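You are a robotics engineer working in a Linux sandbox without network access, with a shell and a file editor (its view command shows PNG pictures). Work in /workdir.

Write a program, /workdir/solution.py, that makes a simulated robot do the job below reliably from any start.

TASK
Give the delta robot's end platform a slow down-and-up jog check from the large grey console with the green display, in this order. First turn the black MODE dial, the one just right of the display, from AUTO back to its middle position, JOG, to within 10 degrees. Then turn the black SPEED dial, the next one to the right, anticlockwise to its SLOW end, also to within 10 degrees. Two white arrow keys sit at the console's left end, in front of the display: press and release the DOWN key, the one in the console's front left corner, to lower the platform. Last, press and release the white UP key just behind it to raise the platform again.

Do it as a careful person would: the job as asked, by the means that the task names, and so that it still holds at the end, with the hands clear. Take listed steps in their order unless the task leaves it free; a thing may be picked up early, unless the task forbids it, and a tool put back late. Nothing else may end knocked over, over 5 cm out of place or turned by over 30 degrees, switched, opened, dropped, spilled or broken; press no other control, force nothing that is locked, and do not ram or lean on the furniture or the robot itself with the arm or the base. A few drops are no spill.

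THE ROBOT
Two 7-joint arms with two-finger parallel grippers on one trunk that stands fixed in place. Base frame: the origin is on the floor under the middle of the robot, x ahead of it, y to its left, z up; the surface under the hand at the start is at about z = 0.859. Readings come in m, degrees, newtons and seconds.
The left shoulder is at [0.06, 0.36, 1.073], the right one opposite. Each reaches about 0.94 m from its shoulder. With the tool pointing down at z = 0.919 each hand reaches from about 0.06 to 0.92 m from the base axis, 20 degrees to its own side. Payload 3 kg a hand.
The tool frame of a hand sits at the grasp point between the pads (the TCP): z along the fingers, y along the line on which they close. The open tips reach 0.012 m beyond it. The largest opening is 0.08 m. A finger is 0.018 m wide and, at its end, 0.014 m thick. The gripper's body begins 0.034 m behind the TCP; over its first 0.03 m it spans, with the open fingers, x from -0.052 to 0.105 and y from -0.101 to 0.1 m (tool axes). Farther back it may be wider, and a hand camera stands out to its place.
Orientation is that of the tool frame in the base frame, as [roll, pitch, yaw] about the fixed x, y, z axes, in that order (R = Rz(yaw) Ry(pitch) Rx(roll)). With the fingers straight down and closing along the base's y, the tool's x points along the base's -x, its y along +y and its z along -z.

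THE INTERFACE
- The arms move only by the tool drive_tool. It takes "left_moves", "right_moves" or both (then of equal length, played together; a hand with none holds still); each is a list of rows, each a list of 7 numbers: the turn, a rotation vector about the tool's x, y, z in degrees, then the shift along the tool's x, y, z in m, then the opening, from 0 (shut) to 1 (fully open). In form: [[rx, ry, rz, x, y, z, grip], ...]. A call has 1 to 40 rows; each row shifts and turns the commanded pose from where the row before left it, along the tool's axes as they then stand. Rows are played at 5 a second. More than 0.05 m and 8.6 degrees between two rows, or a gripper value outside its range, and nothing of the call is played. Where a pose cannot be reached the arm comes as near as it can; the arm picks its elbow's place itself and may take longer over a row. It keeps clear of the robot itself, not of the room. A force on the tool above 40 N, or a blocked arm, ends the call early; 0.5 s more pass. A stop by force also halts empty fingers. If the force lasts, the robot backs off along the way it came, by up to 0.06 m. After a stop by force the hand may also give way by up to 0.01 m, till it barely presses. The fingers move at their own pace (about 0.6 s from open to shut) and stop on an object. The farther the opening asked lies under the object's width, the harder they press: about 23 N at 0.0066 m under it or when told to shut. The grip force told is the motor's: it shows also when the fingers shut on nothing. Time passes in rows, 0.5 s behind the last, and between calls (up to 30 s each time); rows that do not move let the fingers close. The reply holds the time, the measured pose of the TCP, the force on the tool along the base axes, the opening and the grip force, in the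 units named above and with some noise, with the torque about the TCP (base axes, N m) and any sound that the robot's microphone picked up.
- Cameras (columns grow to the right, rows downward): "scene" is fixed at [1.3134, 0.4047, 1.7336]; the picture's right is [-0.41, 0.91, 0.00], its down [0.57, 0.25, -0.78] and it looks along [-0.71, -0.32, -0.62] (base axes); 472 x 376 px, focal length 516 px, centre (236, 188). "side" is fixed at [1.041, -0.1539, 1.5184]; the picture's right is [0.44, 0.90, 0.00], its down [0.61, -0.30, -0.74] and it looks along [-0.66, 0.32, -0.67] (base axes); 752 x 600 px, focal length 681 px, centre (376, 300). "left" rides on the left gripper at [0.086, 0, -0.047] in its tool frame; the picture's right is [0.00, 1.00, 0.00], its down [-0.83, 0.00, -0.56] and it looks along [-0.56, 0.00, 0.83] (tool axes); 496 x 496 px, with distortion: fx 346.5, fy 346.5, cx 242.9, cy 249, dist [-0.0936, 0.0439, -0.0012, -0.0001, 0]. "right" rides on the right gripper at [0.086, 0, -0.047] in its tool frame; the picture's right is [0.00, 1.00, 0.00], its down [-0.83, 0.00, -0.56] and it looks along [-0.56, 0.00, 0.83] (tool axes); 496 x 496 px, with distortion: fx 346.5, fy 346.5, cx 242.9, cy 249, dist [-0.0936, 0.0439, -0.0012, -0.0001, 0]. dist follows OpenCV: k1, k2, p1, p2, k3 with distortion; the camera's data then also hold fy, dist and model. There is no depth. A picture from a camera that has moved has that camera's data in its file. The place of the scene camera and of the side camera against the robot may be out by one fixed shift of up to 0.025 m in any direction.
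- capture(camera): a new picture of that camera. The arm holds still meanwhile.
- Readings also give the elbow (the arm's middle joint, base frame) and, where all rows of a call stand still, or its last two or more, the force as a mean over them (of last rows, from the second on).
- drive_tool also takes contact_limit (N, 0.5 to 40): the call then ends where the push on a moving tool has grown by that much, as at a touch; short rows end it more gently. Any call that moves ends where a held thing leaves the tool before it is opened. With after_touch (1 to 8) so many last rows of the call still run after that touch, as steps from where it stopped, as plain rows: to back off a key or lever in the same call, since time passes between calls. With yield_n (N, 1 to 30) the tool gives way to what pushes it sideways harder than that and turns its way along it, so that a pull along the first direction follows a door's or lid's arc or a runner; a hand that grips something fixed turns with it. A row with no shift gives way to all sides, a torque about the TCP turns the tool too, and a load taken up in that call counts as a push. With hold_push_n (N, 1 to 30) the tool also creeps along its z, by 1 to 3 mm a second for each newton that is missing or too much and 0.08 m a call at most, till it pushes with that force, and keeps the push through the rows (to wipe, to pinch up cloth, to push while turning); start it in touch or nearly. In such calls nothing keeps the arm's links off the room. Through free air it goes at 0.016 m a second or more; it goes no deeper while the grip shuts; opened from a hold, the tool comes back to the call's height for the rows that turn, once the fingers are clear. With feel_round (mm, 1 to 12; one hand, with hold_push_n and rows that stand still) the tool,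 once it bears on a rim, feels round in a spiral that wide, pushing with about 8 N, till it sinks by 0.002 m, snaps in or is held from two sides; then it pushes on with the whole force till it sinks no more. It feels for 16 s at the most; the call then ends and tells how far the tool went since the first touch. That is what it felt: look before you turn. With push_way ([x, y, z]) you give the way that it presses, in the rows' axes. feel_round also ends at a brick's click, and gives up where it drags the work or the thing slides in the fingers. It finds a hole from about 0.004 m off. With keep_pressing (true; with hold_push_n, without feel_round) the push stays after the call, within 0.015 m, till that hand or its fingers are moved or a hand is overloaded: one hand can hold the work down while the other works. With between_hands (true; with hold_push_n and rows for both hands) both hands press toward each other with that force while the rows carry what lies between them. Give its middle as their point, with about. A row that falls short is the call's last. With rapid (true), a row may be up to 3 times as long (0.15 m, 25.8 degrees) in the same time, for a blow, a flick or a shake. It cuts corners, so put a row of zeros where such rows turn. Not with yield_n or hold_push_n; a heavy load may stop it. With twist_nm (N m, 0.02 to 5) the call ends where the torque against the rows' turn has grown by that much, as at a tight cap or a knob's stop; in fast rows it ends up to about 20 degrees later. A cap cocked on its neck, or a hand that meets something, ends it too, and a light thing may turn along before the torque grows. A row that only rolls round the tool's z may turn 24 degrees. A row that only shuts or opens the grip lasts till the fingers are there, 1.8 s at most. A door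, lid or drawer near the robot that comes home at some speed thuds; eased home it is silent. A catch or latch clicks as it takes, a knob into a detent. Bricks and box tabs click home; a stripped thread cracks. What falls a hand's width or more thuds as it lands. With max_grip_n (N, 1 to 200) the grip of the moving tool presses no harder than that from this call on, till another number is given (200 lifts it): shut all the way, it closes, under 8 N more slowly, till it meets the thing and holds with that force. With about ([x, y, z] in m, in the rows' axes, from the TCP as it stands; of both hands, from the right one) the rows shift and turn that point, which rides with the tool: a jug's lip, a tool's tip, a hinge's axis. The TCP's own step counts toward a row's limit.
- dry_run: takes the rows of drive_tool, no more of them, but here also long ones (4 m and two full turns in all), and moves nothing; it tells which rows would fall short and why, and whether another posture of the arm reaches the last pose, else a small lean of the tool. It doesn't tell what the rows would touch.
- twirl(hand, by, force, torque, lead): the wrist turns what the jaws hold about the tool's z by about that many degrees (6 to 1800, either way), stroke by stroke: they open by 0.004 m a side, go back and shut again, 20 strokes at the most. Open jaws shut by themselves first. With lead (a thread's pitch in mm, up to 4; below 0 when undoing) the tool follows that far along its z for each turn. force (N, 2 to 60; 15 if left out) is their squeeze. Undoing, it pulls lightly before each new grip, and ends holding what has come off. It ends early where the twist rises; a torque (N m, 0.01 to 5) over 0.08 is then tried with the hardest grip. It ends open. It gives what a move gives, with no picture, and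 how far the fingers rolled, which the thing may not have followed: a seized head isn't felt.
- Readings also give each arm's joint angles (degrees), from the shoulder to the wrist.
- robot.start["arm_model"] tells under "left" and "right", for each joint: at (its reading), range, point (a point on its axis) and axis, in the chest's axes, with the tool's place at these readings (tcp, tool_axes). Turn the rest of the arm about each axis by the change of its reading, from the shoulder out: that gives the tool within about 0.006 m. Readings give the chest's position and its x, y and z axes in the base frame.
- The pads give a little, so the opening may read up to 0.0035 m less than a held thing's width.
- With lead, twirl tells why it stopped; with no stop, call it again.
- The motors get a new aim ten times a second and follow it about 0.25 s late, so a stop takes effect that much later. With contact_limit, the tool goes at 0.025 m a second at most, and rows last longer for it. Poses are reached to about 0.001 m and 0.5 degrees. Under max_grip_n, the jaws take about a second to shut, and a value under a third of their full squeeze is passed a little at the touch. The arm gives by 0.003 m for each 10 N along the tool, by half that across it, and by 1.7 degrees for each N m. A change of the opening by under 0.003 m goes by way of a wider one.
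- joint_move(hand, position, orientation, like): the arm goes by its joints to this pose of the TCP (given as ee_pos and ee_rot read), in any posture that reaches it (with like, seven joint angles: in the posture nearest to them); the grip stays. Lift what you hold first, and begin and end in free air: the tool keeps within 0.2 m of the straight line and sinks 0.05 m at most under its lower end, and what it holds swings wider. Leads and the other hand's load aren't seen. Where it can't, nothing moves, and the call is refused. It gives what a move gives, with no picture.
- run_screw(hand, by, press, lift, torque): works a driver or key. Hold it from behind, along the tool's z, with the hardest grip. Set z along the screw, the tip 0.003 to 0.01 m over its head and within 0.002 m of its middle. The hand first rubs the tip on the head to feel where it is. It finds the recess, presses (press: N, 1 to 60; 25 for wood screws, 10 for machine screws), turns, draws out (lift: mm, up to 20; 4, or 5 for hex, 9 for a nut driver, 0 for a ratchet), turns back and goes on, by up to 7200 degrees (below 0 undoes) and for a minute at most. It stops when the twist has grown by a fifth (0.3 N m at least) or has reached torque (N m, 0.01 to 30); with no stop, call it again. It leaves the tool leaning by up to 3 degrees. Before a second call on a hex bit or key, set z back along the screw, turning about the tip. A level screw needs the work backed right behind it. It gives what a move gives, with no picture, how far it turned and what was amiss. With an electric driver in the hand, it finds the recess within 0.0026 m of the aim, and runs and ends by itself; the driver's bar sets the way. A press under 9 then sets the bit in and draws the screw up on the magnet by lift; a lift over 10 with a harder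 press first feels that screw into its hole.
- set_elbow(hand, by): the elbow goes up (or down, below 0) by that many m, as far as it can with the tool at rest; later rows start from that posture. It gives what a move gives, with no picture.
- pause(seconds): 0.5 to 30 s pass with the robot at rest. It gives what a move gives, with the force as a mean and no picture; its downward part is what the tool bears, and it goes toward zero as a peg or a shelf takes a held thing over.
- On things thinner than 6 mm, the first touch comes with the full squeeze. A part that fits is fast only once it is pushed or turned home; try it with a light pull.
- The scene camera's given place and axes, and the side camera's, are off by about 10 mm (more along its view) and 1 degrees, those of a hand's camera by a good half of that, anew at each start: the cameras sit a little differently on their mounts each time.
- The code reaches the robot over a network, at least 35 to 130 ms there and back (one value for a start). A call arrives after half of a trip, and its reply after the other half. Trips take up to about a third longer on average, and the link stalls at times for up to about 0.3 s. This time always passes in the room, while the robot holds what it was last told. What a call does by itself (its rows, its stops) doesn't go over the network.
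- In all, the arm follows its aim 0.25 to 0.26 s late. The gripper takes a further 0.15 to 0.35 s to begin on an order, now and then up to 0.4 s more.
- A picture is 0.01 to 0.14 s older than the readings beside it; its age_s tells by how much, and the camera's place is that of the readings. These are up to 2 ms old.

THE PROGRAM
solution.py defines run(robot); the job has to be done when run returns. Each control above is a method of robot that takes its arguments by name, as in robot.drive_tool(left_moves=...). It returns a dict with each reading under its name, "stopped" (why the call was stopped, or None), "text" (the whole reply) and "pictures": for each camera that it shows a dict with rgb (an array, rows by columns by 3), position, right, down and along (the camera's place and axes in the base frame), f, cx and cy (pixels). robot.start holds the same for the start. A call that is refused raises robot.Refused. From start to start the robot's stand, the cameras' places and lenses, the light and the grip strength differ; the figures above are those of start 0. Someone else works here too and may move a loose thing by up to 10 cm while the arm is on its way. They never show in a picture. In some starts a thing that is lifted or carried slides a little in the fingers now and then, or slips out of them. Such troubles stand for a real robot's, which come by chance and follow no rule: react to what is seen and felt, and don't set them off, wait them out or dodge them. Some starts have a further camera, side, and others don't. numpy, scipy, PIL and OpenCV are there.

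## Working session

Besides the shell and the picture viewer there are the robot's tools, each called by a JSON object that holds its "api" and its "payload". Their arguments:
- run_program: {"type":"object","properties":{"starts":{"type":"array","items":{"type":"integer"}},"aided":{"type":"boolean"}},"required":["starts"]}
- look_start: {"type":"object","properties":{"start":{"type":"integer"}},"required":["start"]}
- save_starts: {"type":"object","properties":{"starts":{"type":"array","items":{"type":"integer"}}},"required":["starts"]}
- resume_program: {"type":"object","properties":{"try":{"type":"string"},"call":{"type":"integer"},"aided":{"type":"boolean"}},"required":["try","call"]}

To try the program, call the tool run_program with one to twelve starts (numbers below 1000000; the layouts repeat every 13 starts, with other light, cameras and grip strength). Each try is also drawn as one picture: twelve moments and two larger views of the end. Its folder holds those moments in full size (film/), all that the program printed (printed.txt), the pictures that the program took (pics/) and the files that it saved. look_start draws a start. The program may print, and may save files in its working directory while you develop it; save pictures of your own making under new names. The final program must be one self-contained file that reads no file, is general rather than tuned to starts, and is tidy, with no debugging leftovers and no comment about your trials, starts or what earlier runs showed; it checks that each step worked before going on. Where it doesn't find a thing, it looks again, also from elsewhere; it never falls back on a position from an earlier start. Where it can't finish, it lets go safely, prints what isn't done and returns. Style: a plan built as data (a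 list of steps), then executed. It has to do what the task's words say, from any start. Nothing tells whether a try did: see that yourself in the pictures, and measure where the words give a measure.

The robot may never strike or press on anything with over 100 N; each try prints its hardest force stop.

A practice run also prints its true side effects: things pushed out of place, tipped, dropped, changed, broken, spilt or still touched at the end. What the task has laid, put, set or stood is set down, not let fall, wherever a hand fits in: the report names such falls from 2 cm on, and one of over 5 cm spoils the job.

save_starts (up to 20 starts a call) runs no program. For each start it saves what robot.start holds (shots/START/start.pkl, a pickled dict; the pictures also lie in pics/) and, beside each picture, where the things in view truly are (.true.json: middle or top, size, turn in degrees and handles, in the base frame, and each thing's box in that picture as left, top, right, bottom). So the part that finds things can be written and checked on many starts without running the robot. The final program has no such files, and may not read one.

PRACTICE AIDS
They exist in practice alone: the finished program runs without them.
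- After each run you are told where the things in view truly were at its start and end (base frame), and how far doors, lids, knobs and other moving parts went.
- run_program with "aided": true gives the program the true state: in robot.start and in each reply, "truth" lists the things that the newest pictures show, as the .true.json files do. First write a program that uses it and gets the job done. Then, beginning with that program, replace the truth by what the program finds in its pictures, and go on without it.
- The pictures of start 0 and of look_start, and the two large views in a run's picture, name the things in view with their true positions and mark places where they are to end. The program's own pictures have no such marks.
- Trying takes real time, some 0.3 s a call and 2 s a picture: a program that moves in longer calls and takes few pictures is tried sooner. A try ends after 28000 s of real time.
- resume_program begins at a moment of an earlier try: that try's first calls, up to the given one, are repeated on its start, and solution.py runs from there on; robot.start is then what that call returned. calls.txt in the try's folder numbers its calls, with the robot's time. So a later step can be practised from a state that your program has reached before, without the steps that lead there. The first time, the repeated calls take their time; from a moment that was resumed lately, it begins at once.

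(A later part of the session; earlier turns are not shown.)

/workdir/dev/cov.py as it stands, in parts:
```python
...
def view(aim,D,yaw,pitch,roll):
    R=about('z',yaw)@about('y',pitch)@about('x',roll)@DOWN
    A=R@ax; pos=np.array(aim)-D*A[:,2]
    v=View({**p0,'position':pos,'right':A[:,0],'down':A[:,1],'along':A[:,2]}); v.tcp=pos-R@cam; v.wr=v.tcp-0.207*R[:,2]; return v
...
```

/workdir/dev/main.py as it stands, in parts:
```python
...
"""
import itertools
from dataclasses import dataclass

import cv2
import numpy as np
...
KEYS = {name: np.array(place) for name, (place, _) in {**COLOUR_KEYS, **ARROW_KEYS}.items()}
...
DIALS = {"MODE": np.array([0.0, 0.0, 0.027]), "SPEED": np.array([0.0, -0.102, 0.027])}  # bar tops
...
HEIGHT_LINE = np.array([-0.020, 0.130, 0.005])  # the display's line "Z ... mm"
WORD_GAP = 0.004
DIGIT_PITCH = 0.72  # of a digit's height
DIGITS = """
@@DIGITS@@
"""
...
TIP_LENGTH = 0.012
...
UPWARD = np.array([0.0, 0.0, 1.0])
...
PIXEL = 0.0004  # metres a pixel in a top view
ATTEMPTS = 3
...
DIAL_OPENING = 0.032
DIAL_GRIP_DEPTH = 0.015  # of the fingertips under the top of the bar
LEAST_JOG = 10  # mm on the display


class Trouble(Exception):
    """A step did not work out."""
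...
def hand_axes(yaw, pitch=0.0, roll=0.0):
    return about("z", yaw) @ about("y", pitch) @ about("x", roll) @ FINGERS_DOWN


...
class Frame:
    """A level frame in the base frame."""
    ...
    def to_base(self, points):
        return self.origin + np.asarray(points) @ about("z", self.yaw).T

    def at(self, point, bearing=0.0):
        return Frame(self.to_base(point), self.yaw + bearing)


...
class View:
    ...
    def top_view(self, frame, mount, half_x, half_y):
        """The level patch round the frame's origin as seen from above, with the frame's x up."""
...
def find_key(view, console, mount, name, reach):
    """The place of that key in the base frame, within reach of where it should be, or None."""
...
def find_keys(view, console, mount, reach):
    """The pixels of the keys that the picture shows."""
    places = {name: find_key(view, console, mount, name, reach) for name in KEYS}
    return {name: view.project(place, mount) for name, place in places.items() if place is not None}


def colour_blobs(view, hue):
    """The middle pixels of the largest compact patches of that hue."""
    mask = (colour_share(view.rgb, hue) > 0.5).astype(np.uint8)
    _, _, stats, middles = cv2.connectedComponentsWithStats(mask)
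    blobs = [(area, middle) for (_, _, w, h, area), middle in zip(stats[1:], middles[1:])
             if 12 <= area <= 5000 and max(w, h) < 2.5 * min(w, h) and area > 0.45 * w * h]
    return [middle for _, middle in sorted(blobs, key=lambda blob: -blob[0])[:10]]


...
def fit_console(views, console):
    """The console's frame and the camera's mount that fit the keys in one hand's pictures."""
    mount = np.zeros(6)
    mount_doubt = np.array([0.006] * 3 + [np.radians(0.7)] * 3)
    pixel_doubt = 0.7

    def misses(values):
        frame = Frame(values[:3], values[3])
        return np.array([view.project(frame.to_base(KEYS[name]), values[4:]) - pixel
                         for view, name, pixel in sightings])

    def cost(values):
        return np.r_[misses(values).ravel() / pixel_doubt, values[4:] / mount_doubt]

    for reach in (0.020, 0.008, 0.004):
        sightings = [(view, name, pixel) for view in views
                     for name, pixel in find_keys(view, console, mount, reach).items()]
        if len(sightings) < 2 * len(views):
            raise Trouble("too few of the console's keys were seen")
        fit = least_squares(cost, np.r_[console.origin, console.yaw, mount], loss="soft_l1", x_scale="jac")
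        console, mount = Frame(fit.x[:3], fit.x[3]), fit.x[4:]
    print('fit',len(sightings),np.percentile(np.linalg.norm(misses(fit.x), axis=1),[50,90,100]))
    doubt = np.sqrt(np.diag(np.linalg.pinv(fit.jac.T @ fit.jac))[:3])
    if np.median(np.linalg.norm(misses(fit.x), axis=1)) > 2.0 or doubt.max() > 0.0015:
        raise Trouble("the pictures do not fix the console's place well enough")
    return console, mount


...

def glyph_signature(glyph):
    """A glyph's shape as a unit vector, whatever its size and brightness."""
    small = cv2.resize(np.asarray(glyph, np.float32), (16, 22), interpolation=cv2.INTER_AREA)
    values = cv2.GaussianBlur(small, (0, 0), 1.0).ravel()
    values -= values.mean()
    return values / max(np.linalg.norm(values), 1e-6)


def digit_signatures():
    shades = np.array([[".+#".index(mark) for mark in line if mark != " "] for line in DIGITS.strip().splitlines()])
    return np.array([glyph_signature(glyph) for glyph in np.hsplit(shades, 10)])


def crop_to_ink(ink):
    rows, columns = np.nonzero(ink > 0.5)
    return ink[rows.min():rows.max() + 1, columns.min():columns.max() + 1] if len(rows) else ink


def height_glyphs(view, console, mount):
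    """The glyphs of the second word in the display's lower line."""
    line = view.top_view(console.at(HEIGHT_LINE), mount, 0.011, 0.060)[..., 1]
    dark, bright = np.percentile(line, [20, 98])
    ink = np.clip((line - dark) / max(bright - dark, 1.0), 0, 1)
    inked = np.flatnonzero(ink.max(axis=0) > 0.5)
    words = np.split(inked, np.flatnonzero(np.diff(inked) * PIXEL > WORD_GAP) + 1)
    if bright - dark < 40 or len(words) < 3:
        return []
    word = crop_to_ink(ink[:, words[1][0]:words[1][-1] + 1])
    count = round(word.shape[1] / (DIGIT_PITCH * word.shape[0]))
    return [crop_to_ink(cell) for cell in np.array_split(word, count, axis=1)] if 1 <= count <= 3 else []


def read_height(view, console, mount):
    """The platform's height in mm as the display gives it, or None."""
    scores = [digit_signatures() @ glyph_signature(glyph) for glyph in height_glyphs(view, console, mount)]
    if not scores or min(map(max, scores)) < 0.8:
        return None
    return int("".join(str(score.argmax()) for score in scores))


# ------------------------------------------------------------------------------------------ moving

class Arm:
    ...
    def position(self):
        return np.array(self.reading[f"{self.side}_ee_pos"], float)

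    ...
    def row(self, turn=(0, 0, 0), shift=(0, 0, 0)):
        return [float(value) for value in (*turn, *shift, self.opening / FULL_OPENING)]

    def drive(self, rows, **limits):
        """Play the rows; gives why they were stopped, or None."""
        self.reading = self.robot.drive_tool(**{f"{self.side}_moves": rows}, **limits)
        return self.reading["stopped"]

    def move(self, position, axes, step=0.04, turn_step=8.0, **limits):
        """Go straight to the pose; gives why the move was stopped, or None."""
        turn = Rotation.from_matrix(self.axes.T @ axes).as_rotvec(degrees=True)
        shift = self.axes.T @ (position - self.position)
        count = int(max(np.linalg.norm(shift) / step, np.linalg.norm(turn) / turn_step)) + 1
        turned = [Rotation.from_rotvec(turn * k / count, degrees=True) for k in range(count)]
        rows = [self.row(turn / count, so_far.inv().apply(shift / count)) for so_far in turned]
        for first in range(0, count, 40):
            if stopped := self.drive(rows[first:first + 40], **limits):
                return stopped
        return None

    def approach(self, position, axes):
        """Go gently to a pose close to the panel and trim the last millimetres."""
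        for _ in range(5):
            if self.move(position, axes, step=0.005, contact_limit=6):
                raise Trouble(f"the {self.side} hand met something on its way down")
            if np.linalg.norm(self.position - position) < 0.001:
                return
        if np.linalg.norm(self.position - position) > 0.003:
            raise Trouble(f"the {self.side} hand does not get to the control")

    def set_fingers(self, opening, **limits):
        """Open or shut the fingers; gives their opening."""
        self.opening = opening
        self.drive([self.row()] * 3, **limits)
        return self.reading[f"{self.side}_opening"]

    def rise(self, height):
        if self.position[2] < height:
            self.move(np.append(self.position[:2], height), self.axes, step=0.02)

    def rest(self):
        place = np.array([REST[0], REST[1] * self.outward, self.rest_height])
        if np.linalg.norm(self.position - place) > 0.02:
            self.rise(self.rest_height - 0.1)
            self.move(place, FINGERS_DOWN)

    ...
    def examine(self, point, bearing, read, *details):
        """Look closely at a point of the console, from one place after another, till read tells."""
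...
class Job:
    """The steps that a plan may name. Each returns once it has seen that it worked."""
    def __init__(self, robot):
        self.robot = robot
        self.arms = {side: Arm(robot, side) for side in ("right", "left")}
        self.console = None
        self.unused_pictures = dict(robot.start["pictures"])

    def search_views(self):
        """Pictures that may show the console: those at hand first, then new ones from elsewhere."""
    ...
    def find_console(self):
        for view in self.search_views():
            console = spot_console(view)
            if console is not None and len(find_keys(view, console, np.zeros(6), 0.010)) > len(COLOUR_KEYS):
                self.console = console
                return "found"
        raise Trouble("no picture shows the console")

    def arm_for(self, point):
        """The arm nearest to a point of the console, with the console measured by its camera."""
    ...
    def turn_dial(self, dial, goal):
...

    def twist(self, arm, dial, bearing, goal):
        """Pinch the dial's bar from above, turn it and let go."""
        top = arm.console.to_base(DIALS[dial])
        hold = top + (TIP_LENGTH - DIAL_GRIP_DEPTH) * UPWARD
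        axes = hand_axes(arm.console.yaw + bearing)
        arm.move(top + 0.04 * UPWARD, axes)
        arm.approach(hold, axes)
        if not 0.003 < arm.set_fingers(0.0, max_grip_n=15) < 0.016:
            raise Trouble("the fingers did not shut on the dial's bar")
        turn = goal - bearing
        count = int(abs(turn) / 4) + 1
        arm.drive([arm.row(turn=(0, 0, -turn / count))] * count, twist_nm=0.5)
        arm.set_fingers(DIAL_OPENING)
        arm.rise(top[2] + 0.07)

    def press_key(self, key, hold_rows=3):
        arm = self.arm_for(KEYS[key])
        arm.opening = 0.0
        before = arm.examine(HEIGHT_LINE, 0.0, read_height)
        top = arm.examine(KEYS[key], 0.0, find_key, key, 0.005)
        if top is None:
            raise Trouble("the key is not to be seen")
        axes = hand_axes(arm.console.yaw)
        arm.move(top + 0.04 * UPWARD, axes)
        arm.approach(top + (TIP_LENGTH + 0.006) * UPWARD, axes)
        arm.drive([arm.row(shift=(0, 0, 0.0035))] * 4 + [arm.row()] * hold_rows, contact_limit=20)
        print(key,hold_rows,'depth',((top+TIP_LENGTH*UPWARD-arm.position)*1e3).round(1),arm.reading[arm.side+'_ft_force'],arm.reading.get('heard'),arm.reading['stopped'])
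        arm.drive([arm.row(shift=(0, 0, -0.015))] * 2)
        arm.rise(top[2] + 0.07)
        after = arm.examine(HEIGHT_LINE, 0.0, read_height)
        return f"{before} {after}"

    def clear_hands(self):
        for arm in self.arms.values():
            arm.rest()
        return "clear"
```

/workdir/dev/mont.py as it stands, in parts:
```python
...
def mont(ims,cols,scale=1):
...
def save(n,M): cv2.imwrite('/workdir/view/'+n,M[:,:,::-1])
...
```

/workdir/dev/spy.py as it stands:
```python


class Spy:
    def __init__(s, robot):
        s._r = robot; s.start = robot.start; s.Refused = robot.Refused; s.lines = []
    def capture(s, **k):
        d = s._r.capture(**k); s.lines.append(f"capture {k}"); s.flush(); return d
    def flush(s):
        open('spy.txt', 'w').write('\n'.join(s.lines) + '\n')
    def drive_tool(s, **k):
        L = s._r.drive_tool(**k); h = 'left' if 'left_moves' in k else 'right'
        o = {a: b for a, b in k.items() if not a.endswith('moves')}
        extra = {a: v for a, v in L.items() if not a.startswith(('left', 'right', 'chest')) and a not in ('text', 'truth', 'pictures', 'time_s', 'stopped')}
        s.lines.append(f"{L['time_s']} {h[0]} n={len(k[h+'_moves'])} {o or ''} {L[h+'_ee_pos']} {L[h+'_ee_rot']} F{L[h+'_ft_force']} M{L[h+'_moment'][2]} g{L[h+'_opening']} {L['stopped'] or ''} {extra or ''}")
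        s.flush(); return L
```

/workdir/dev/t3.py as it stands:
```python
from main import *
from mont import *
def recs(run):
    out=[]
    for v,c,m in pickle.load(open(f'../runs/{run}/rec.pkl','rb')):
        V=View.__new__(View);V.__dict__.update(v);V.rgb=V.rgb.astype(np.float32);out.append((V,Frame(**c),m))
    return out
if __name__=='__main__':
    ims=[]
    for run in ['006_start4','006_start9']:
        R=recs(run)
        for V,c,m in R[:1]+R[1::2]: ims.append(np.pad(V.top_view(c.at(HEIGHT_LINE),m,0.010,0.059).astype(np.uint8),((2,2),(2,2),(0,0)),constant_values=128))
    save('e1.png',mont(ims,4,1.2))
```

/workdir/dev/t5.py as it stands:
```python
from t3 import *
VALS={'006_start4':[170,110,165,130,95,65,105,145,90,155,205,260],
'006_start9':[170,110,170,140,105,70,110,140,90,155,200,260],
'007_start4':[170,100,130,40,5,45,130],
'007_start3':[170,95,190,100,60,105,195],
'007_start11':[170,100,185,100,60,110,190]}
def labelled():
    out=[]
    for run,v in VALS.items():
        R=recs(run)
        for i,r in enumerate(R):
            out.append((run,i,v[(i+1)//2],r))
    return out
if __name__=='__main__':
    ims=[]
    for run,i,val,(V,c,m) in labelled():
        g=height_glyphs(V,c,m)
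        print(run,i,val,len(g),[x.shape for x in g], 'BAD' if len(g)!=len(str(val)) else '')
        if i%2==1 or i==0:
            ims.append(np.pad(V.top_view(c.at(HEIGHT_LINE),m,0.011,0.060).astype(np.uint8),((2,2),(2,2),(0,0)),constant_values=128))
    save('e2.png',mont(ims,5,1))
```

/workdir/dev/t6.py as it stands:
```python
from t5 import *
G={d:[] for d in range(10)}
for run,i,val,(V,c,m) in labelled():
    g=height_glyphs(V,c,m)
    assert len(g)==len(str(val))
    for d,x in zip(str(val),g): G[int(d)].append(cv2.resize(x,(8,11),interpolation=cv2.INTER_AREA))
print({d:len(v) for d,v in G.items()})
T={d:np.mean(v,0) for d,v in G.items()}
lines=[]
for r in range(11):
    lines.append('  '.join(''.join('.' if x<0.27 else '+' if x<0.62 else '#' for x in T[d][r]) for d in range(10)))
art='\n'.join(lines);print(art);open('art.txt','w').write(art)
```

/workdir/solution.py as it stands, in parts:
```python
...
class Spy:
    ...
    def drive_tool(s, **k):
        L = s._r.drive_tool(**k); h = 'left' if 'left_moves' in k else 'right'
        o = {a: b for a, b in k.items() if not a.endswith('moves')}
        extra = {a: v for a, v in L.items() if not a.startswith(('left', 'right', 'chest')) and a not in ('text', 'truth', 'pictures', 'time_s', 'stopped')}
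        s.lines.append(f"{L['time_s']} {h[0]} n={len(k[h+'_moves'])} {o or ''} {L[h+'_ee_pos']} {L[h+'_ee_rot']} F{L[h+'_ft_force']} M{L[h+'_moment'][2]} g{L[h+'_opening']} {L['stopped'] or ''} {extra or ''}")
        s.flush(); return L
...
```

```bash
cd /workdir/dev; python - <<'EOF'
s=open('main.py').read().replace('@@DIGITS@@',open('art.txt').read())
open('main.py','w').write(s)
EOF
cat > t7.py <<'EOF'
from t5 import *
import copy
rng=np.random.default_rng(0)
L=labelled()
for blur,noise,gain,sh,yaw in [(0,0,1,0,0),(1,4,1,0.001,0.5),(1.5,8,0.6,0.002,1),(2,8,0.6,0.002,1),(1,8,1.6,0.002,1),(1,12,0.4,0.002,1),(2.5,5,1,0.001,1)]:
    ok=none=bad=0;mins=[];marg=[]
    for run,i,val,(V,c,m) in L:
        W=copy.copy(V); im=V.rgb*gain
        if blur: im=cv2.GaussianBlur(im,(0,0),blur)
        W.rgb=np.clip(im+rng.normal(0,noise,im.shape),0,255).astype(np.float32)
        c2=Frame(c.origin+np.append(rng.uniform(-sh,sh,2),0),c.yaw+rng.uniform(-yaw,yaw))
        r=read_height(W,c2,m)
        if r is None: none+=1
        elif r==val: ok+=1
        else: bad+=1; print('   ',val,r)
        for g in height_glyphs(W,c2,m):
            s=np.sort(digit_signatures()@glyph_signature(g)); mins.append(s[-1]); marg.append(s[-1]-s[-2])
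    print(blur,noise,gain,'ok',ok,'none',none,'bad',bad,'minscore %.2f minmargin %.2f'%(min(mins),min(marg)))
EOF
python t7.py
```

```text
0 0 1 ok 80 none 0 bad 0 minscore 0.81 minmargin 0.20
1 4 1 ok 80 none 0 bad 0 minscore 0.81 minmargin 0.17
1.5 8 0.6 ok 70 none 10 bad 0 minscore 0.68 minmargin 0.10
2 8 0.6 ok 26 none 54 bad 0 minscore 0.55 minmargin 0.06
1 8 1.6 ok 71 none 9 bad 0 minscore 0.64 minmargin 0.02
1 12 0.4 ok 74 none 6 bad 0 minscore 0.17 minmargin 0.03
2.5 5 1 ok 5 none 75 bad 0 minscore 0.48 minmargin 0.01
```

```bash
cd /workdir/dev; cat > t8.py <<'EOF'
from t5 import *
rng=np.random.default_rng(0)
out=[]
for run,i,val,(V,c,m) in labelled():
    for d,g in zip(str(val),height_glyphs(V,c,m)):
        s=digit_signatures()@glyph_signature(g); out.append((s.max(),d,val,g))
out.sort(key=lambda o:o[0])
print([(round(float(o[0]),2),o[1],o[2]) for o in out[:24]])
save('e3.png',mont([np.pad((o[3]*255).astype(np.uint8),2,constant_values=100) for o in out[:24]],12,3))
EOF
python t8.py
```

```text
[(0.81, '0', 140), (0.9, '1', 105), (0.9, '1', 145), (0.91, '4', 145), (0.91, '1', 105), (0.91, '1', 105), (0.92, '1', 105), (0.92, '0', 105), (0.92, '1', 165), (0.93, '0', 100), (0.93, '1', 165), (0.93, '1', 170), (0.93, '6', 165), (0.93, '0', 105), (0.93, '9', 190), (0.93, '0', 105), (0.93, '1', 155), (0.93, '0', 130), (0.93, '6', 60), (0.93, '5', 105), (0.93, '0', 105), (0.94, '1', 100), (0.94, '0', 110), (0.94, '5', 95)]
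```

View /workdir/view/e3.png

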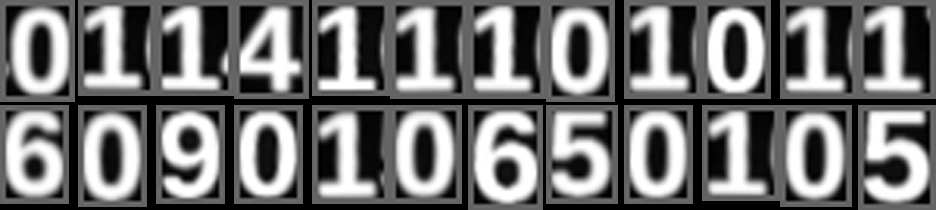

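```bash
cd /workdir/dev; python - <<'EOF'
s=open('main.py').read()
old=s[s.index('    count = round(word.shape[1] / (DIGIT_PITCH'):s.index('def read_height')]
new='''    height, width = word.shape
    count = round(width / (DIGIT_PITCH * height))
    if height * PIXEL < 0.008 or not 1 <= count <= 3:
        return []
    borders = [k * width // count + np.arange(-3, 4) for k in range(1, count)]
    cuts = [columns[word[:, columns].sum(axis=0).argmin()] for columns in borders]
    return [crop_to_ink(cell) for cell in np.split(word, cuts, axis=1)]


'''
s=s.replace(old,new)
s=s.replace('''    rows, columns = np.nonzero(ink > 0.5)
''','''    rows, columns = np.nonzero(ink > 0.65)
''')
open('main.py','w').write(s)
EOF
python t6.py; python - <<'EOF'
s=open('/workdir/dev/main.py').read()
a=s.index('DIGITS = """\n')+len('DIGITS = """\n'); b=s.index('\n"""',a)
s=s[:a]+open('/workdir/dev/art.txt').read()+s[b:]
open('/workdir/dev/main.py','w').write(s)
EOF
python t7.py; python t8.py
```

```text
{0: 69, 1: 60, 2: 6, 3: 5, 4: 10, 5: 33, 6: 10, 7: 9, 8: 2, 9: 12}
.+####+.  .+###+..  .+####+.  .+####+.  ...+###.  +######+  .+####+.  ########  .+####+.  .+####+.
+######+  +####+..  +######+  #######+  ...####.  #######+  .######+  ########  +###+##+  +######+
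###++###  ##+##+..  ###++###  ##+.+###  ..+####.  ###.....  +##+.+#+  ....+###  ###..###  ###.+###
##+..+##  +.+##+..  +++..###  .+...###  ..#####.  ###+++..  ##+.++..  ....+##.  +##..###  ##+..###
##+..+##  ..+##+..  ....+##+  ..+####+  .+#++##.  #######+  #######.  ...+##+.  .######+  ###..###
##+..+##  ..+##+..  ...+###.  ..+####.  +##.+##.  ###+####  ########  ...###..  .######.  ########
##+..+##  ..+##+..  ..####..  ...++###  ##+++##+  .+...###  ###..###  ..+##+..  ###..###  .#######
##+..+##  ..+##+..  .###+...  ++...+##  ########  .....+##  ##+..+##  ..###...  ##+..+##  .....+##
###..###  ..+##+..  +##+....  ##+..###  ########  ##+.+###  ###+.###  .+##+...  ##+..+##  +#+.+##+
+######+  ########  ########  ########  ....+##.  #######+  +######+  .+##+...  +##++###  +######+
.+####+.  ########  ########  .+####+.  ....+##.  .#####+.  .+####+.  .+##+...  .+#####.  .+####+.
0 0 1 ok 80 none 0 bad 0 minscore 0.93 minmargin 0.24
1 4 1 ok 75 none 5 bad 0 minscore 0.60 minmargin 0.10
1.5 8 0.6 ok 77 none 3 bad 0 minscore 0.65 minmargin 0.05
2 8 0.6 ok 47 none 33 bad 0 minscore 0.44 minmargin 0.02
1 8 1.6 ok 39 none 41 bad 0 minscore 0.50 minmargin 0.00
1 12 0.4 ok 72 none 8 bad 0 minscore 0.45 minmargin 0.01
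2.5 5 1 ok 12 none 68 bad 0 minscore 0.45 minmargin 0.00
[(0.93, '9', 90), (0.93, '5', 105), (0.94, '6', 260), (0.94, '0', 260), (0.94, '0', 70), (0.94, '0', 100), (0.94, '0', 110), (0.94, '9', 190), (0.94, '0', 205), (0.94, '2', 260), (0.95, '5', 155), (0.95, '0', 110), (0.95, '0', 105), (0.95, '0', 170), (0.95, '0', 170), (0.95, '9', 95), (0.95, '0', 90), (0.95, '9', 95), (0.95, '8', 185), (0.95, '6', 60), (0.95, '5', 185), (0.95, '0', 130), (0.95, '0', 40), (0.95, '0', 105)]
```

```bash
cd /workdir/dev; cp main.py main_v1.py; python - <<'EOF'
s=open('main.py').read()
old=s[s.index('def glyph_signature'):s.index('# ------------------------------------------------------------------------------------------ moving')]
new='''def read_digit(cell, height):
    """The digit of that height in pixels that a small picture shows, or None."""
    shades = np.float32([[".+#".index(mark) for mark in line.replace(" ", "")] for line in DIGITS.split("\\n")[1:-1]])
    size = (round(DIGIT_WIDTH * height), height)
    scores = np.array([cv2.matchTemplate(cell, cv2.resize(shape, size), cv2.TM_CCOEFF_NORMED).max()
                       for shape in np.hsplit(shades, 10)])
    runner_up, best = np.sort(scores)[-2:]
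    LOG.append((best,best-runner_up))
    return str(scores.argmax()) if best > 0.7 and best - runner_up > 0.05 else None


def read_height(view, console, mount):
    """The platform's height in mm, the second word in the display's lower line, or None."""
    line = view.top_view(console.at(HEIGHT_LINE), mount, 0.011, 0.060)[..., 1]
    dark, bright = np.percentile(line, [20, 98])
    slack = 4
    ink = np.pad(np.clip((line - dark) / max(bright - dark, 40), 0, 1), slack).astype(np.float32)
    inked = np.flatnonzero(ink.max(axis=0) > 0.55)
    words = np.split(inked, np.flatnonzero(np.diff(inked) * PIXEL > WORD_GAP) + 1)
    if len(words) < 3:
        return None
    rows = np.flatnonzero(ink[:, words[1]].max(axis=1) > 0.55)
    height, width = rows[-1] + 1 - rows[0], words[1][-1] + 1 - words[1][0]
    count = round(width / (DIGIT_PITCH * height))
    if height * PIXEL < 0.008 or not 1 <= count <= 3:
        return None
    borders = words[1][0] + np.arange(count + 1) * width // count
    band = ink[rows[0] - slack:rows[-1] + 1 + slack]
    digits = [read_digit(band[:, left - slack:right + slack], height) for left, right in zip(borders, borders[1:])]
    return None if None in digits else int("".join(digits))


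LOG=[]
'''
s=s.replace(old,new).replace('DIGIT_PITCH = 0.72  # of a digit\'s height\n','DIGIT_WIDTH, DIGIT_PITCH = 0.66, 0.72  # as parts of a digit\'s height\n')
open('main.py','w').write(s)
t=open('t7.py').read()
t=t[:t.index('        for g in height_glyphs')]+"    a=np.array(LOG);LOG.clear();print(blur,noise,gain,'ok',ok,'none',none,'bad',bad,'minscore %.2f minmargin %.2f'%tuple(a.min(0)),np.median(a,0))\n"
open('t7.py','w').write(t)
EOF
python t7.py
```

```text
0 0 1 ok 80 none 0 bad 0 minscore 0.81 minmargin 0.14 [0.91079307 0.2861465 ]
1 4 1 ok 80 none 0 bad 0 minscore 0.81 minmargin 0.07 [0.9128436  0.29544976]
1.5 8 0.6 ok 75 none 5 bad 0 minscore 0.71 minmargin 0.01 [0.86949116 0.2716873 ]
2 8 0.6 ok 62 none 18 bad 0 minscore 0.60 minmargin 0.00 [0.78766286 0.23988545]
1 8 1.6 ok 65 none 15 bad 0 minscore 0.67 minmargin 0.00 [0.83667946 0.25335488]
1 12 0.4 ok 73 none 7 bad 0 minscore 0.63 minmargin 0.01 [0.8417455  0.26108572]
2.5 5 1 ok 22 none 58 bad 0 minscore 0.61 minmargin 0.00 [0.73295176 0.18614998]
```

```bash
cd /workdir/dev; python - <<'EOF'
s=open('main.py').read()
s=s.replace("    LOG.append((best,best-runner_up))\n","").replace("LOG=[]\n","")
s=s.replace("    print('fit',len(sightings),np.percentile(np.linalg.norm(misses(fit.x), axis=1),[50,90,100]))\n","")
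open('main.py','w').write(s)
EOF
cat > exp5.py <<'EOF'
def run(robot):
    np.set_printoptions(suppress=True,precision=1)
    robot=Spy(robot); job=Job(robot); job.find_console()
    job.turn_dial('MODE',0.); job.turn_dial('SPEED',45.)
    arm=job.arm_for(KEYS['DOWN']); arm.opening=0.0
    h=arm.examine(HEIGHT_LINE,0.0,read_height)
    for variant in 'ABCABC':
      for key in ('DOWN','UP'):
        top=arm.examine(KEYS[key],0.0,find_key,key,0.005)
        axes=hand_axes(arm.console.yaw)
        arm.move(top+0.04*UPWARD,axes)
        arm.approach(top+(TIP_LENGTH+0.004)*UPWARD,axes)
        t0=arm.reading['time_s']
        if variant=='A': arm.drive([arm.row(shift=(0,0,0.0013))]*10,contact_limit=16)
        if variant=='B': arm.drive([arm.row()]*8,hold_push_n=7)
        if variant=='C': arm.drive([arm.row(shift=(0,0,0.002))]*3+[arm.row(shift=(0,0,0.001))]*7,contact_limit=16)
        msg=(key,variant,((top+TIP_LENGTH*UPWARD-arm.position)*1e3),arm.reading[arm.side+'_ft_force'][2],arm.reading.get('heard'),arm.reading['stopped'],round(arm.reading['time_s']-t0,1))
        arm.drive([arm.row(shift=(0,0,-0.015))]*2)
        arm.rise(top[2]+0.07)
        g=arm.examine(HEIGHT_LINE,0.0,read_height)
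        print(*msg,h,g); h=g
    job.clear_hands()
EOF
cat main.py spy.py exp5.py > ../solution.py
```

```text
(no output)
```

{"api": "run_program", "payload": {"starts": [4,5], "aided": true}}

```text
start 4: the program ran to its end; ended at 239 s after 210 calls; force stops 0; side effects: none; picture: runs/008_start4/film.png
truly, at the start (base frame, m): mode dial middle [0.788, -0.07, 0.873], turned to 90.0 degrees (shut 0.0, open 90.0); speed dial middle [0.788, -0.172, 0.873], turned to 90.0 degrees (shut 0.0, open 90.0); down key middle [0.638, 0.108, 0.867], slid to -0.0 (shut 0.0, open 0.004); up key middle [0.708, 0.108, 0.867], slid to -0.0 (shut 0.0, open 0.004); vacuum switch middle [0.65, -0.268, 0.873], turned to 0.0 degrees (shut 0.0, open 90.0); reset key middle [0.638, -0.19, 0.867], slid to -0.0 (shut 0.0, open 0.004); cycle stop key middle [0.638, -0.135, 0.867], slid to -0.0 (shut 0.0, open 0.004); emergency stop button middle [0.776, -0.268, 0.889], slid to 0.0 (shut 0.0, open 0.008); start key middle [0.702, -0.135, 0.867], slid to -0.0 (shut 0.0, open 0.004); home key middle [0.638, -0.08, 0.867], slid to -0.0 (shut 0.0, open 0.004); turn key middle [0.702, -0.08, 0.867], slid to -0.0 (shut 0.0, open 0.004); vision lamp switch middle [0.66, -0.447, 0.873], turned to 90.0 degrees (shut 0.0, open 90.0); jog-right key middle [0.674, -0.028, 0.867], slid to -0.0 (shut 0.0, open 0.004); jog-left key middle [0.674, 0.058, 0.867], slid to -0.0 (shut 0.0, open 0.004); out key middle [0.63, 0.015, 0.867], slid to -0.0 (shut 0.0, open 0.004); infeed belt switch middle [0.785, -0.433, 0.873], turned to 0.0 degrees (shut 0.0, open 90.0)
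truly, at the end (base frame, m): mode dial middle [0.788, -0.07, 0.873], turned to 45.1 degrees (shut 0.0, open 90.0); speed dial middle [0.788, -0.172, 0.873], turned to -0.0 degrees (shut 0.0, open 90.0); down key middle [0.638, 0.108, 0.867], slid to -0.0 (shut 0.0, open 0.004); up key middle [0.708, 0.108, 0.867], slid to -0.0 (shut 0.0, open 0.004); vision lamp switch middle [0.66, -0.447, 0.873], turned to 90.0 degrees (shut 0.0, open 90.0); vacuum switch middle [0.65, -0.268, 0.873], turned to 0.0 degrees (shut 0.0, open 90.0); reset key middle [0.638, -0.19, 0.867], slid to -0.0 (shut 0.0, open 0.004); main switch middle [0.66, -0.557, 0.872], turned to 90.0 degrees (shut 0.0, open 90.0)
truly, parts that move: mode dial turns from 0 (shut) to 90 (open) degrees: 90 at the start, 44.5 to 90 on the way, 45.1 at the end; speed dial turns from 0 (shut) to 90 (open) degrees: 90 at the start, -0 to 90 on the way, -0 at the end; down key slides from 0 (shut) to 4 (open) mm: -0 at the start, -0 to 4 on the way, -0 at the end; up key slides from 0 (shut) to 4 (open) mm: -0 at the start, -0 to 4 on the way, -0 at the end; vacuum switch turns from 0 (shut) to 90 (open) degrees: 0 at the start, 0 to 0 on the way, 0 at the end; reset key slides from 0 (shut) to 4 (open) mm: -0 at the start, -0 to -0 on the way, -0 at the end; cycle stop key slides from 0 (shut) to 4 (open) mm: -0 at the start, -0 to -0 on the way, -0 at the end; emergency stop button slides from 0 (shut) to 8 (open) mm: 0 at the start, 0 to 0 on the way, 0 at the end
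DOWN A [ 0.3 -0.4  4.6] 10.0 click None 2.6 170 110
UP A [-0.5  0.4  4.6] 6.8 click None 2.5 110 165
DOWN B [-0.   0.6  4.7] 6.0 click None 2.2 165 100
UP B [-0.7  0.3  4.7] 6.0 click None 2.1 100 160
DOWN C [-0.3 -0.2  4.3] 4.0 click None 2.5 160 115
UP C [0.2 0.4 4.7] 8.1 click None 2.6 115 170
DOWN A [-0.8  0.   4.7] 6.8 click None 2.6 170 115
UP A [0.5 0.  4.6] 8.6 click None 2.6 115 175
DOWN B [-0.5 -0.7  4.5] 6.2 click None 2.1 175 115
UP B [-0.1 -0.1  4.7] 6.5 click None 2.1 115 175
DOWN C [-1.1  0.5  4.6] 6.8 click None 2.6 175 120
UP C [1.  1.1 4.5] 9.7 click None 2.5 120 185

start 5: the program ran to its end; ended at 229 s after 209 calls; force stops 0; side effects: none; picture: runs/008_start5/film.png
truly, at the start (base frame, m): mode dial middle [0.738, -0.02, 0.873], turned to 90.0 degrees (shut 0.0, open 90.0); speed dial middle [0.738, -0.122, 0.873], turned to 90.0 degrees (shut 0.0, open 90.0); down key middle [0.588, 0.158, 0.867], slid to -0.0 (shut 0.0, open 0.004); up key middle [0.658, 0.158, 0.867], slid to -0.0 (shut 0.0, open 0.004); vacuum switch middle [0.6, -0.218, 0.873], turned to 0.0 degrees (shut 0.0, open 90.0); reset key middle [0.588, -0.14, 0.867], slid to -0.0 (shut 0.0, open 0.004); cycle stop key middle [0.588, -0.085, 0.867], slid to -0.0 (shut 0.0, open 0.004); sample tile middle [0.63, 0.45, 0.805], turned -84.0 degrees; jog-left key middle [0.624, 0.108, 0.867], slid to -0.0 (shut 0.0, open 0.004); emergency stop button middle [0.726, -0.218, 0.889], slid to 0.0 (shut 0.0, open 0.008); start key middle [0.652, -0.085, 0.867], slid to -0.0 (shut 0.0, open 0.004); home key middle [0.588, -0.03, 0.867], slid to -0.0 (shut 0.0, open 0.004); out key middle [0.58, 0.065, 0.867], slid to -0.0 (shut 0.0, open 0.004); turn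 key middle [0.652, -0.03, 0.867], slid to -0.0 (shut 0.0, open 0.004); in key middle [0.666, 0.065, 0.867], slid to -0.0 (shut 0.0, open 0.004); vision lamp switch middle [0.61, -0.397, 0.873], turned to 90.0 degrees (shut 0.0, open 90.0)
truly, at the end (base frame, m): mode dial middle [0.738, -0.02, 0.873], turned to 45.2 degrees (shut 0.0, open 90.0); speed dial middle [0.738, -0.122, 0.873], turned to -0.0 degrees (shut 0.0, open 90.0); down key middle [0.588, 0.158, 0.867], slid to -0.0 (shut 0.0, open 0.004); up key middle [0.658, 0.158, 0.867], slid to -0.0 (shut 0.0, open 0.004); vision lamp switch middle [0.61, -0.397, 0.873], turned to 90.0 degrees (shut 0.0, open 90.0); sample tile middle [0.63, 0.45, 0.805], turned -84.0 degrees; main switch middle [0.61, -0.507, 0.872], turned to 90.0 degrees (shut 0.0, open 90.0); vacuum switch middle [0.6, -0.218, 0.873], turned to 0.0 degrees (shut 0.0, open 90.0); jog-left key middle [0.624, 0.108, 0.867], slid to -0.0 (shut 0.0, open 0.004); out key middle [0.58, 0.065, 0.867], slid to -0.0 (shut 0.0, open 0.004); infeed belt switch middle [0.735, -0.383, 0.873], turned to 0.0 degrees (shut 0.0, open 90.0); reset key middle [0.588, -0.14, 0.867], slid to -0.0 (shut 0.0, open 0.004)
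truly, parts that move: mode dial turns from 0 (shut) to 90 (open) degrees: 90 at the start, 44.4 to 90 on the way, 45.2 at the end; speed dial turns from 0 (shut) to 90 (open) degrees: 90 at the start, -0 to 90 on the way, -0 at the end; down key slides from 0 (shut) to 4 (open) mm: -0 at the start, -0 to 4 on the way, -0 at the end; up key slides from 0 (shut) to 4 (open) mm: -0 at the start, -0 to 4 on the way, -0 at the end; vacuum switch turns from 0 (shut) to 90 (open) degrees: 0 at the start, 0 to 0 on the way, 0 at the end; reset key slides from 0 (shut) to 4 (open) mm: -0 at the start, -0 to -0 on the way, -0 at the end; cycle stop key slides from 0 (shut) to 4 (open) mm: -0 at the start, -0 to -0 on the way, -0 at the end; jog-left key slides from 0 (shut) to 4 (open) mm: -0 at the start, -0 to -0 on the way, -0 at the end
DOWN A [ 0.5 -0.7  4.8] 9.1 click None 2.6 170 120
UP A [0.2 0.2 5. ] 7.4 click None 2.6 120 175
DOWN B [-0.3  0.1  4.9] 6.5 click None 2.1 175 110
UP B [-0.   0.4  5. ] 6.2 click None 2.2 110 175
DOWN C [-0.4  0.3  4.9] 8.9 click None 2.6 175 110
UP C [-0.3 -0.2  4.9] 7.4 click None 2.6 110 175
DOWN A [0.2 0.5 5. ] 10.1 click None 2.5 175 120
UP A [-0.   0.2  4.8] 8.7 click None 2.6 120 180
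DOWN B [ 0.5 -0.5  4.9] 7.0 click None 2.1 180 115
UP B [-0.1  0.8  4.8] 6.0 click None 2.1 115 180
DOWN C [-0.6  0.2  4.9] 8.2 click None 2.6 180 125
UP C [-0.5 -0.8  4.9] 6.9 click None 2.6 125 185
```

```bash
cd /workdir/dev; python - <<'EOF'
s=open('main.py').read()

def swap(old,new):
    global s
    assert s.count(old)==1,(s.count(old),old)
    s=s.replace(old,new)

swap("import itertools\nfrom dataclasses import dataclass\n","import itertools\nfrom contextlib import suppress\nfrom dataclasses import dataclass\n")
swap("LEAST_JOG = 10  # mm on the display\n",'''KEY_PUSH = 7.0  # newtons
KEY_ROWS = 8  # a plain press, which jogs the platform by about PLAIN_JOG
PLAIN_JOG, JOG_PER_ROW, LEAST_JOG = 60, 9, 20  # mm on the display
''')
swap('''    if height * PIXEL < 0.008 or not 1 <= count <= 3:
''','''    if not 0.008 < height * PIXEL < 0.016 or abs(width / (DIGIT_PITCH * height) - count) > 0.3 or count < 1:
''')

a=s.index('    def drive(self, rows'); b=s.index('    def set_fingers')
s=s[:a]+'''    def drive(self, rows, **limits):
        self.reading = self.robot.drive_tool(**{f"{self.side}_moves": rows}, **limits)

    def turn_to(self, axes):
        """The turn about the tool's axes, in degrees, that brings them to these."""
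        return Rotation.from_matrix(self.axes.T @ axes).as_rotvec(degrees=True)

    def move(self, position, axes, step=0.04, **limits):
        """Go straight to the pose through free air."""
        turn, shift = self.turn_to(axes), self.axes.T @ (position - self.position)
        count = int(max(np.linalg.norm(shift) / step, np.linalg.norm(turn) / 8)) + 1
        turned = [Rotation.from_rotvec(turn * k / count, degrees=True) for k in range(count)]
        rows = [self.row(turn / count, so_far.inv().apply(shift / count)) for so_far in turned]
        for first in range(0, count, 40):
            self.drive(rows[first:first + 40], **limits)
            if self.reading["stopped"]:
                raise Trouble(f"the {self.side} hand was stopped: {self.reading['stopped']}")

    def approach(self, position, axes):
        """Come down gently on a pose close to the panel and trim the last millimetres."""
        self.move(position + 0.03 * UPWARD, axes)
        for _ in range(5):
            self.move(position, axes, step=0.005, contact_limit=6)
            if np.linalg.norm(self.position - position) < 0.001:
                break
        if np.linalg.norm(self.position - position) > 0.003 or np.linalg.norm(self.turn_to(axes)) > 3:
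            raise Trouble(f"the {self.side} hand does not get to the control")

'''+s[b:]

swap('''        self.console = None
        self.unused_pictures''','''        self.console = None
        self.first_height = self.height = None  # of the platform
        self.jogged = False
        self.unused_pictures''')

a=s.index('    def twist(self, arm')
s=s[:a]+'''    def twist(self, arm, dial, bearing, goal):
        """Pinch the dial's bar from above, turn it and let go."""
        top = arm.console.to_base(DIALS[dial])
        arm.approach(top + (TIP_LENGTH - DIAL_GRIP_DEPTH) * UPWARD, hand_axes(arm.console.yaw + bearing))
        try:
            if not 0.003 < arm.set_fingers(0.0, max_grip_n=15) < 0.016:
                raise Trouble("the fingers did not shut on the dial's bar")
            count = int(abs(goal - bearing) / 4) + 1
            arm.drive([arm.row(turn=(0, 0, (bearing - goal) / count))] * count, twist_nm=0.5)
        finally:
            arm.set_fingers(DIAL_OPENING)
        arm.rise(top[2] + 0.07)

    def jog(self, key, lowered):
        """Press an arrow key, so that the platform ends lowered, or back at its first height."""
        arm = self.arm_for(KEYS[key])
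        arm.opening = 0.0
        if not self.jogged:
            self.first_height = self.height = arm.examine(HEIGHT_LINE, 0.0, read_height)
        rows = KEY_ROWS
        if not lowered and self.drop is not None:
            rows += int(np.clip(round((self.drop - PLAIN_JOG) / JOG_PER_ROW), 0, 15))
        clicked = self.press(arm, key, rows)
        self.height = arm.examine(HEIGHT_LINE, 0.0, read_height)
        if self.drop is None:
            if not clicked:
                raise Trouble("the key did not click, and the display is not to be read")
            return "the key clicked; the display is not to be read"
        account = f"the platform stands at {self.height} mm; it began at {self.first_height} mm"
        if (self.drop >= LEAST_JOG) != lowered:
            raise Trouble(account)
        return account

    @property
    def drop(self):
        """How many mm the platform stands under its first height, or None."""
        return None if None in (self.first_height, self.height) else self.first_height - self.height

    def press(self, arm, key, rows):
        """Hold the key down with the shut fingers for so many rows; tells whether it clicked."""
        top = arm.examine(KEYS[key], 0.0, confirm_key, key)
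        if top is None:
            raise Trouble("the key is not to be seen")
        arm.approach(top + (TIP_LENGTH + 0.004) * UPWARD, hand_axes(arm.console.yaw))
        self.jogged = True
        arm.drive([arm.row()] * rows, hold_push_n=KEY_PUSH)
        clicked = "click" in str(arm.reading.get("heard"))
        arm.rise(top[2] + 0.07)
        return clicked

    def clear_hands(self):
        for arm in self.arms.values():
            arm.rest()
            if arm.position[2] < arm.rest_height - 0.05:
                raise Trouble(f"the {arm.side} hand is still low")
        return "both are up and aside"

    def back_off(self):
        """Lift the hands off the console, and forget where it was."""
        self.console = None
        for arm in self.arms.values():
            arm.console = None
            with suppress(Trouble, self.robot.Refused):
                arm.rise(arm.rest_height - 0.1)


PLAN = [
    ("find the console", Job.find_console, {}),
    ("turn MODE from AUTO to JOG", Job.turn_dial, {"dial": "MODE", "goal": 0.0}),
    ("turn SPEED to SLOW", Job.turn_dial, {"dial": "SPEED", "goal": 45.0}),
    ("lower the platform with DOWN", Job.jog, {"key": "DOWN", "lowered": True}),
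    ("raise the platform with UP", Job.jog, {"key": "UP", "lowered": False}),
    ("take the hands clear", Job.clear_hands, {}),
]


def carry_out(job, title, action, details):
    """Do one step, looking anew after each trouble; tells whether it was done."""
    for _ in range(ATTEMPTS):
        try:
            print(f"{title}: {action(job, **details)}")
            return True
        except (Trouble, job.robot.Refused) as trouble:
            print(f"{title} did not work: {trouble}")
            job.back_off()
    return False


def run(robot):
    job = Job(robot)
    for index, step in enumerate(PLAN):
        if not carry_out(job, *step):
            with suppress(Trouble, robot.Refused):
                job.clear_hands()
            print("Not done: " + "; ".join(title for title, _, _ in PLAN[index:]))
            return
    print("The jog check is done.")
'''

swap('''def colour_blobs(view, hue):''','''def confirm_key(view, console, mount, name):
    """The place of that key, if it and a neighbour are where they should be, or None."""
    among_others = len(find_keys(view, console, mount, 0.005)) >= 2
    return find_key(view, console, mount, name, 0.005) if among_others else None


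def colour_blobs(view, hue):''')
open('main.py','w').write(s)
EOF
cp main.py ../solution.py; python -c "import main"; python t7.py | head -3; awk 'length>110' main.py
```

```text
    shades = np.float32([[".+#".index(mark) for mark in line.replace(" ", "")] for line in DIGITS.split("\n")[1:-1]])
    digits = [read_digit(band[:, left - slack:right + slack], height) for left, right in zip(borders, borders[1:])]Traceback (most recent call last):
  File "/workdir/dev/t7.py", line 16, in <module>
    a=np.array(LOG);LOG.clear();print(blur,noise,gain,'ok',ok,'none',none,'bad',bad,'minscore %.2f minmargin %.2f'%tuple(a.min(0)),np.median(a,0))
               ^^^
NameError: name 'LOG' is not defined
```

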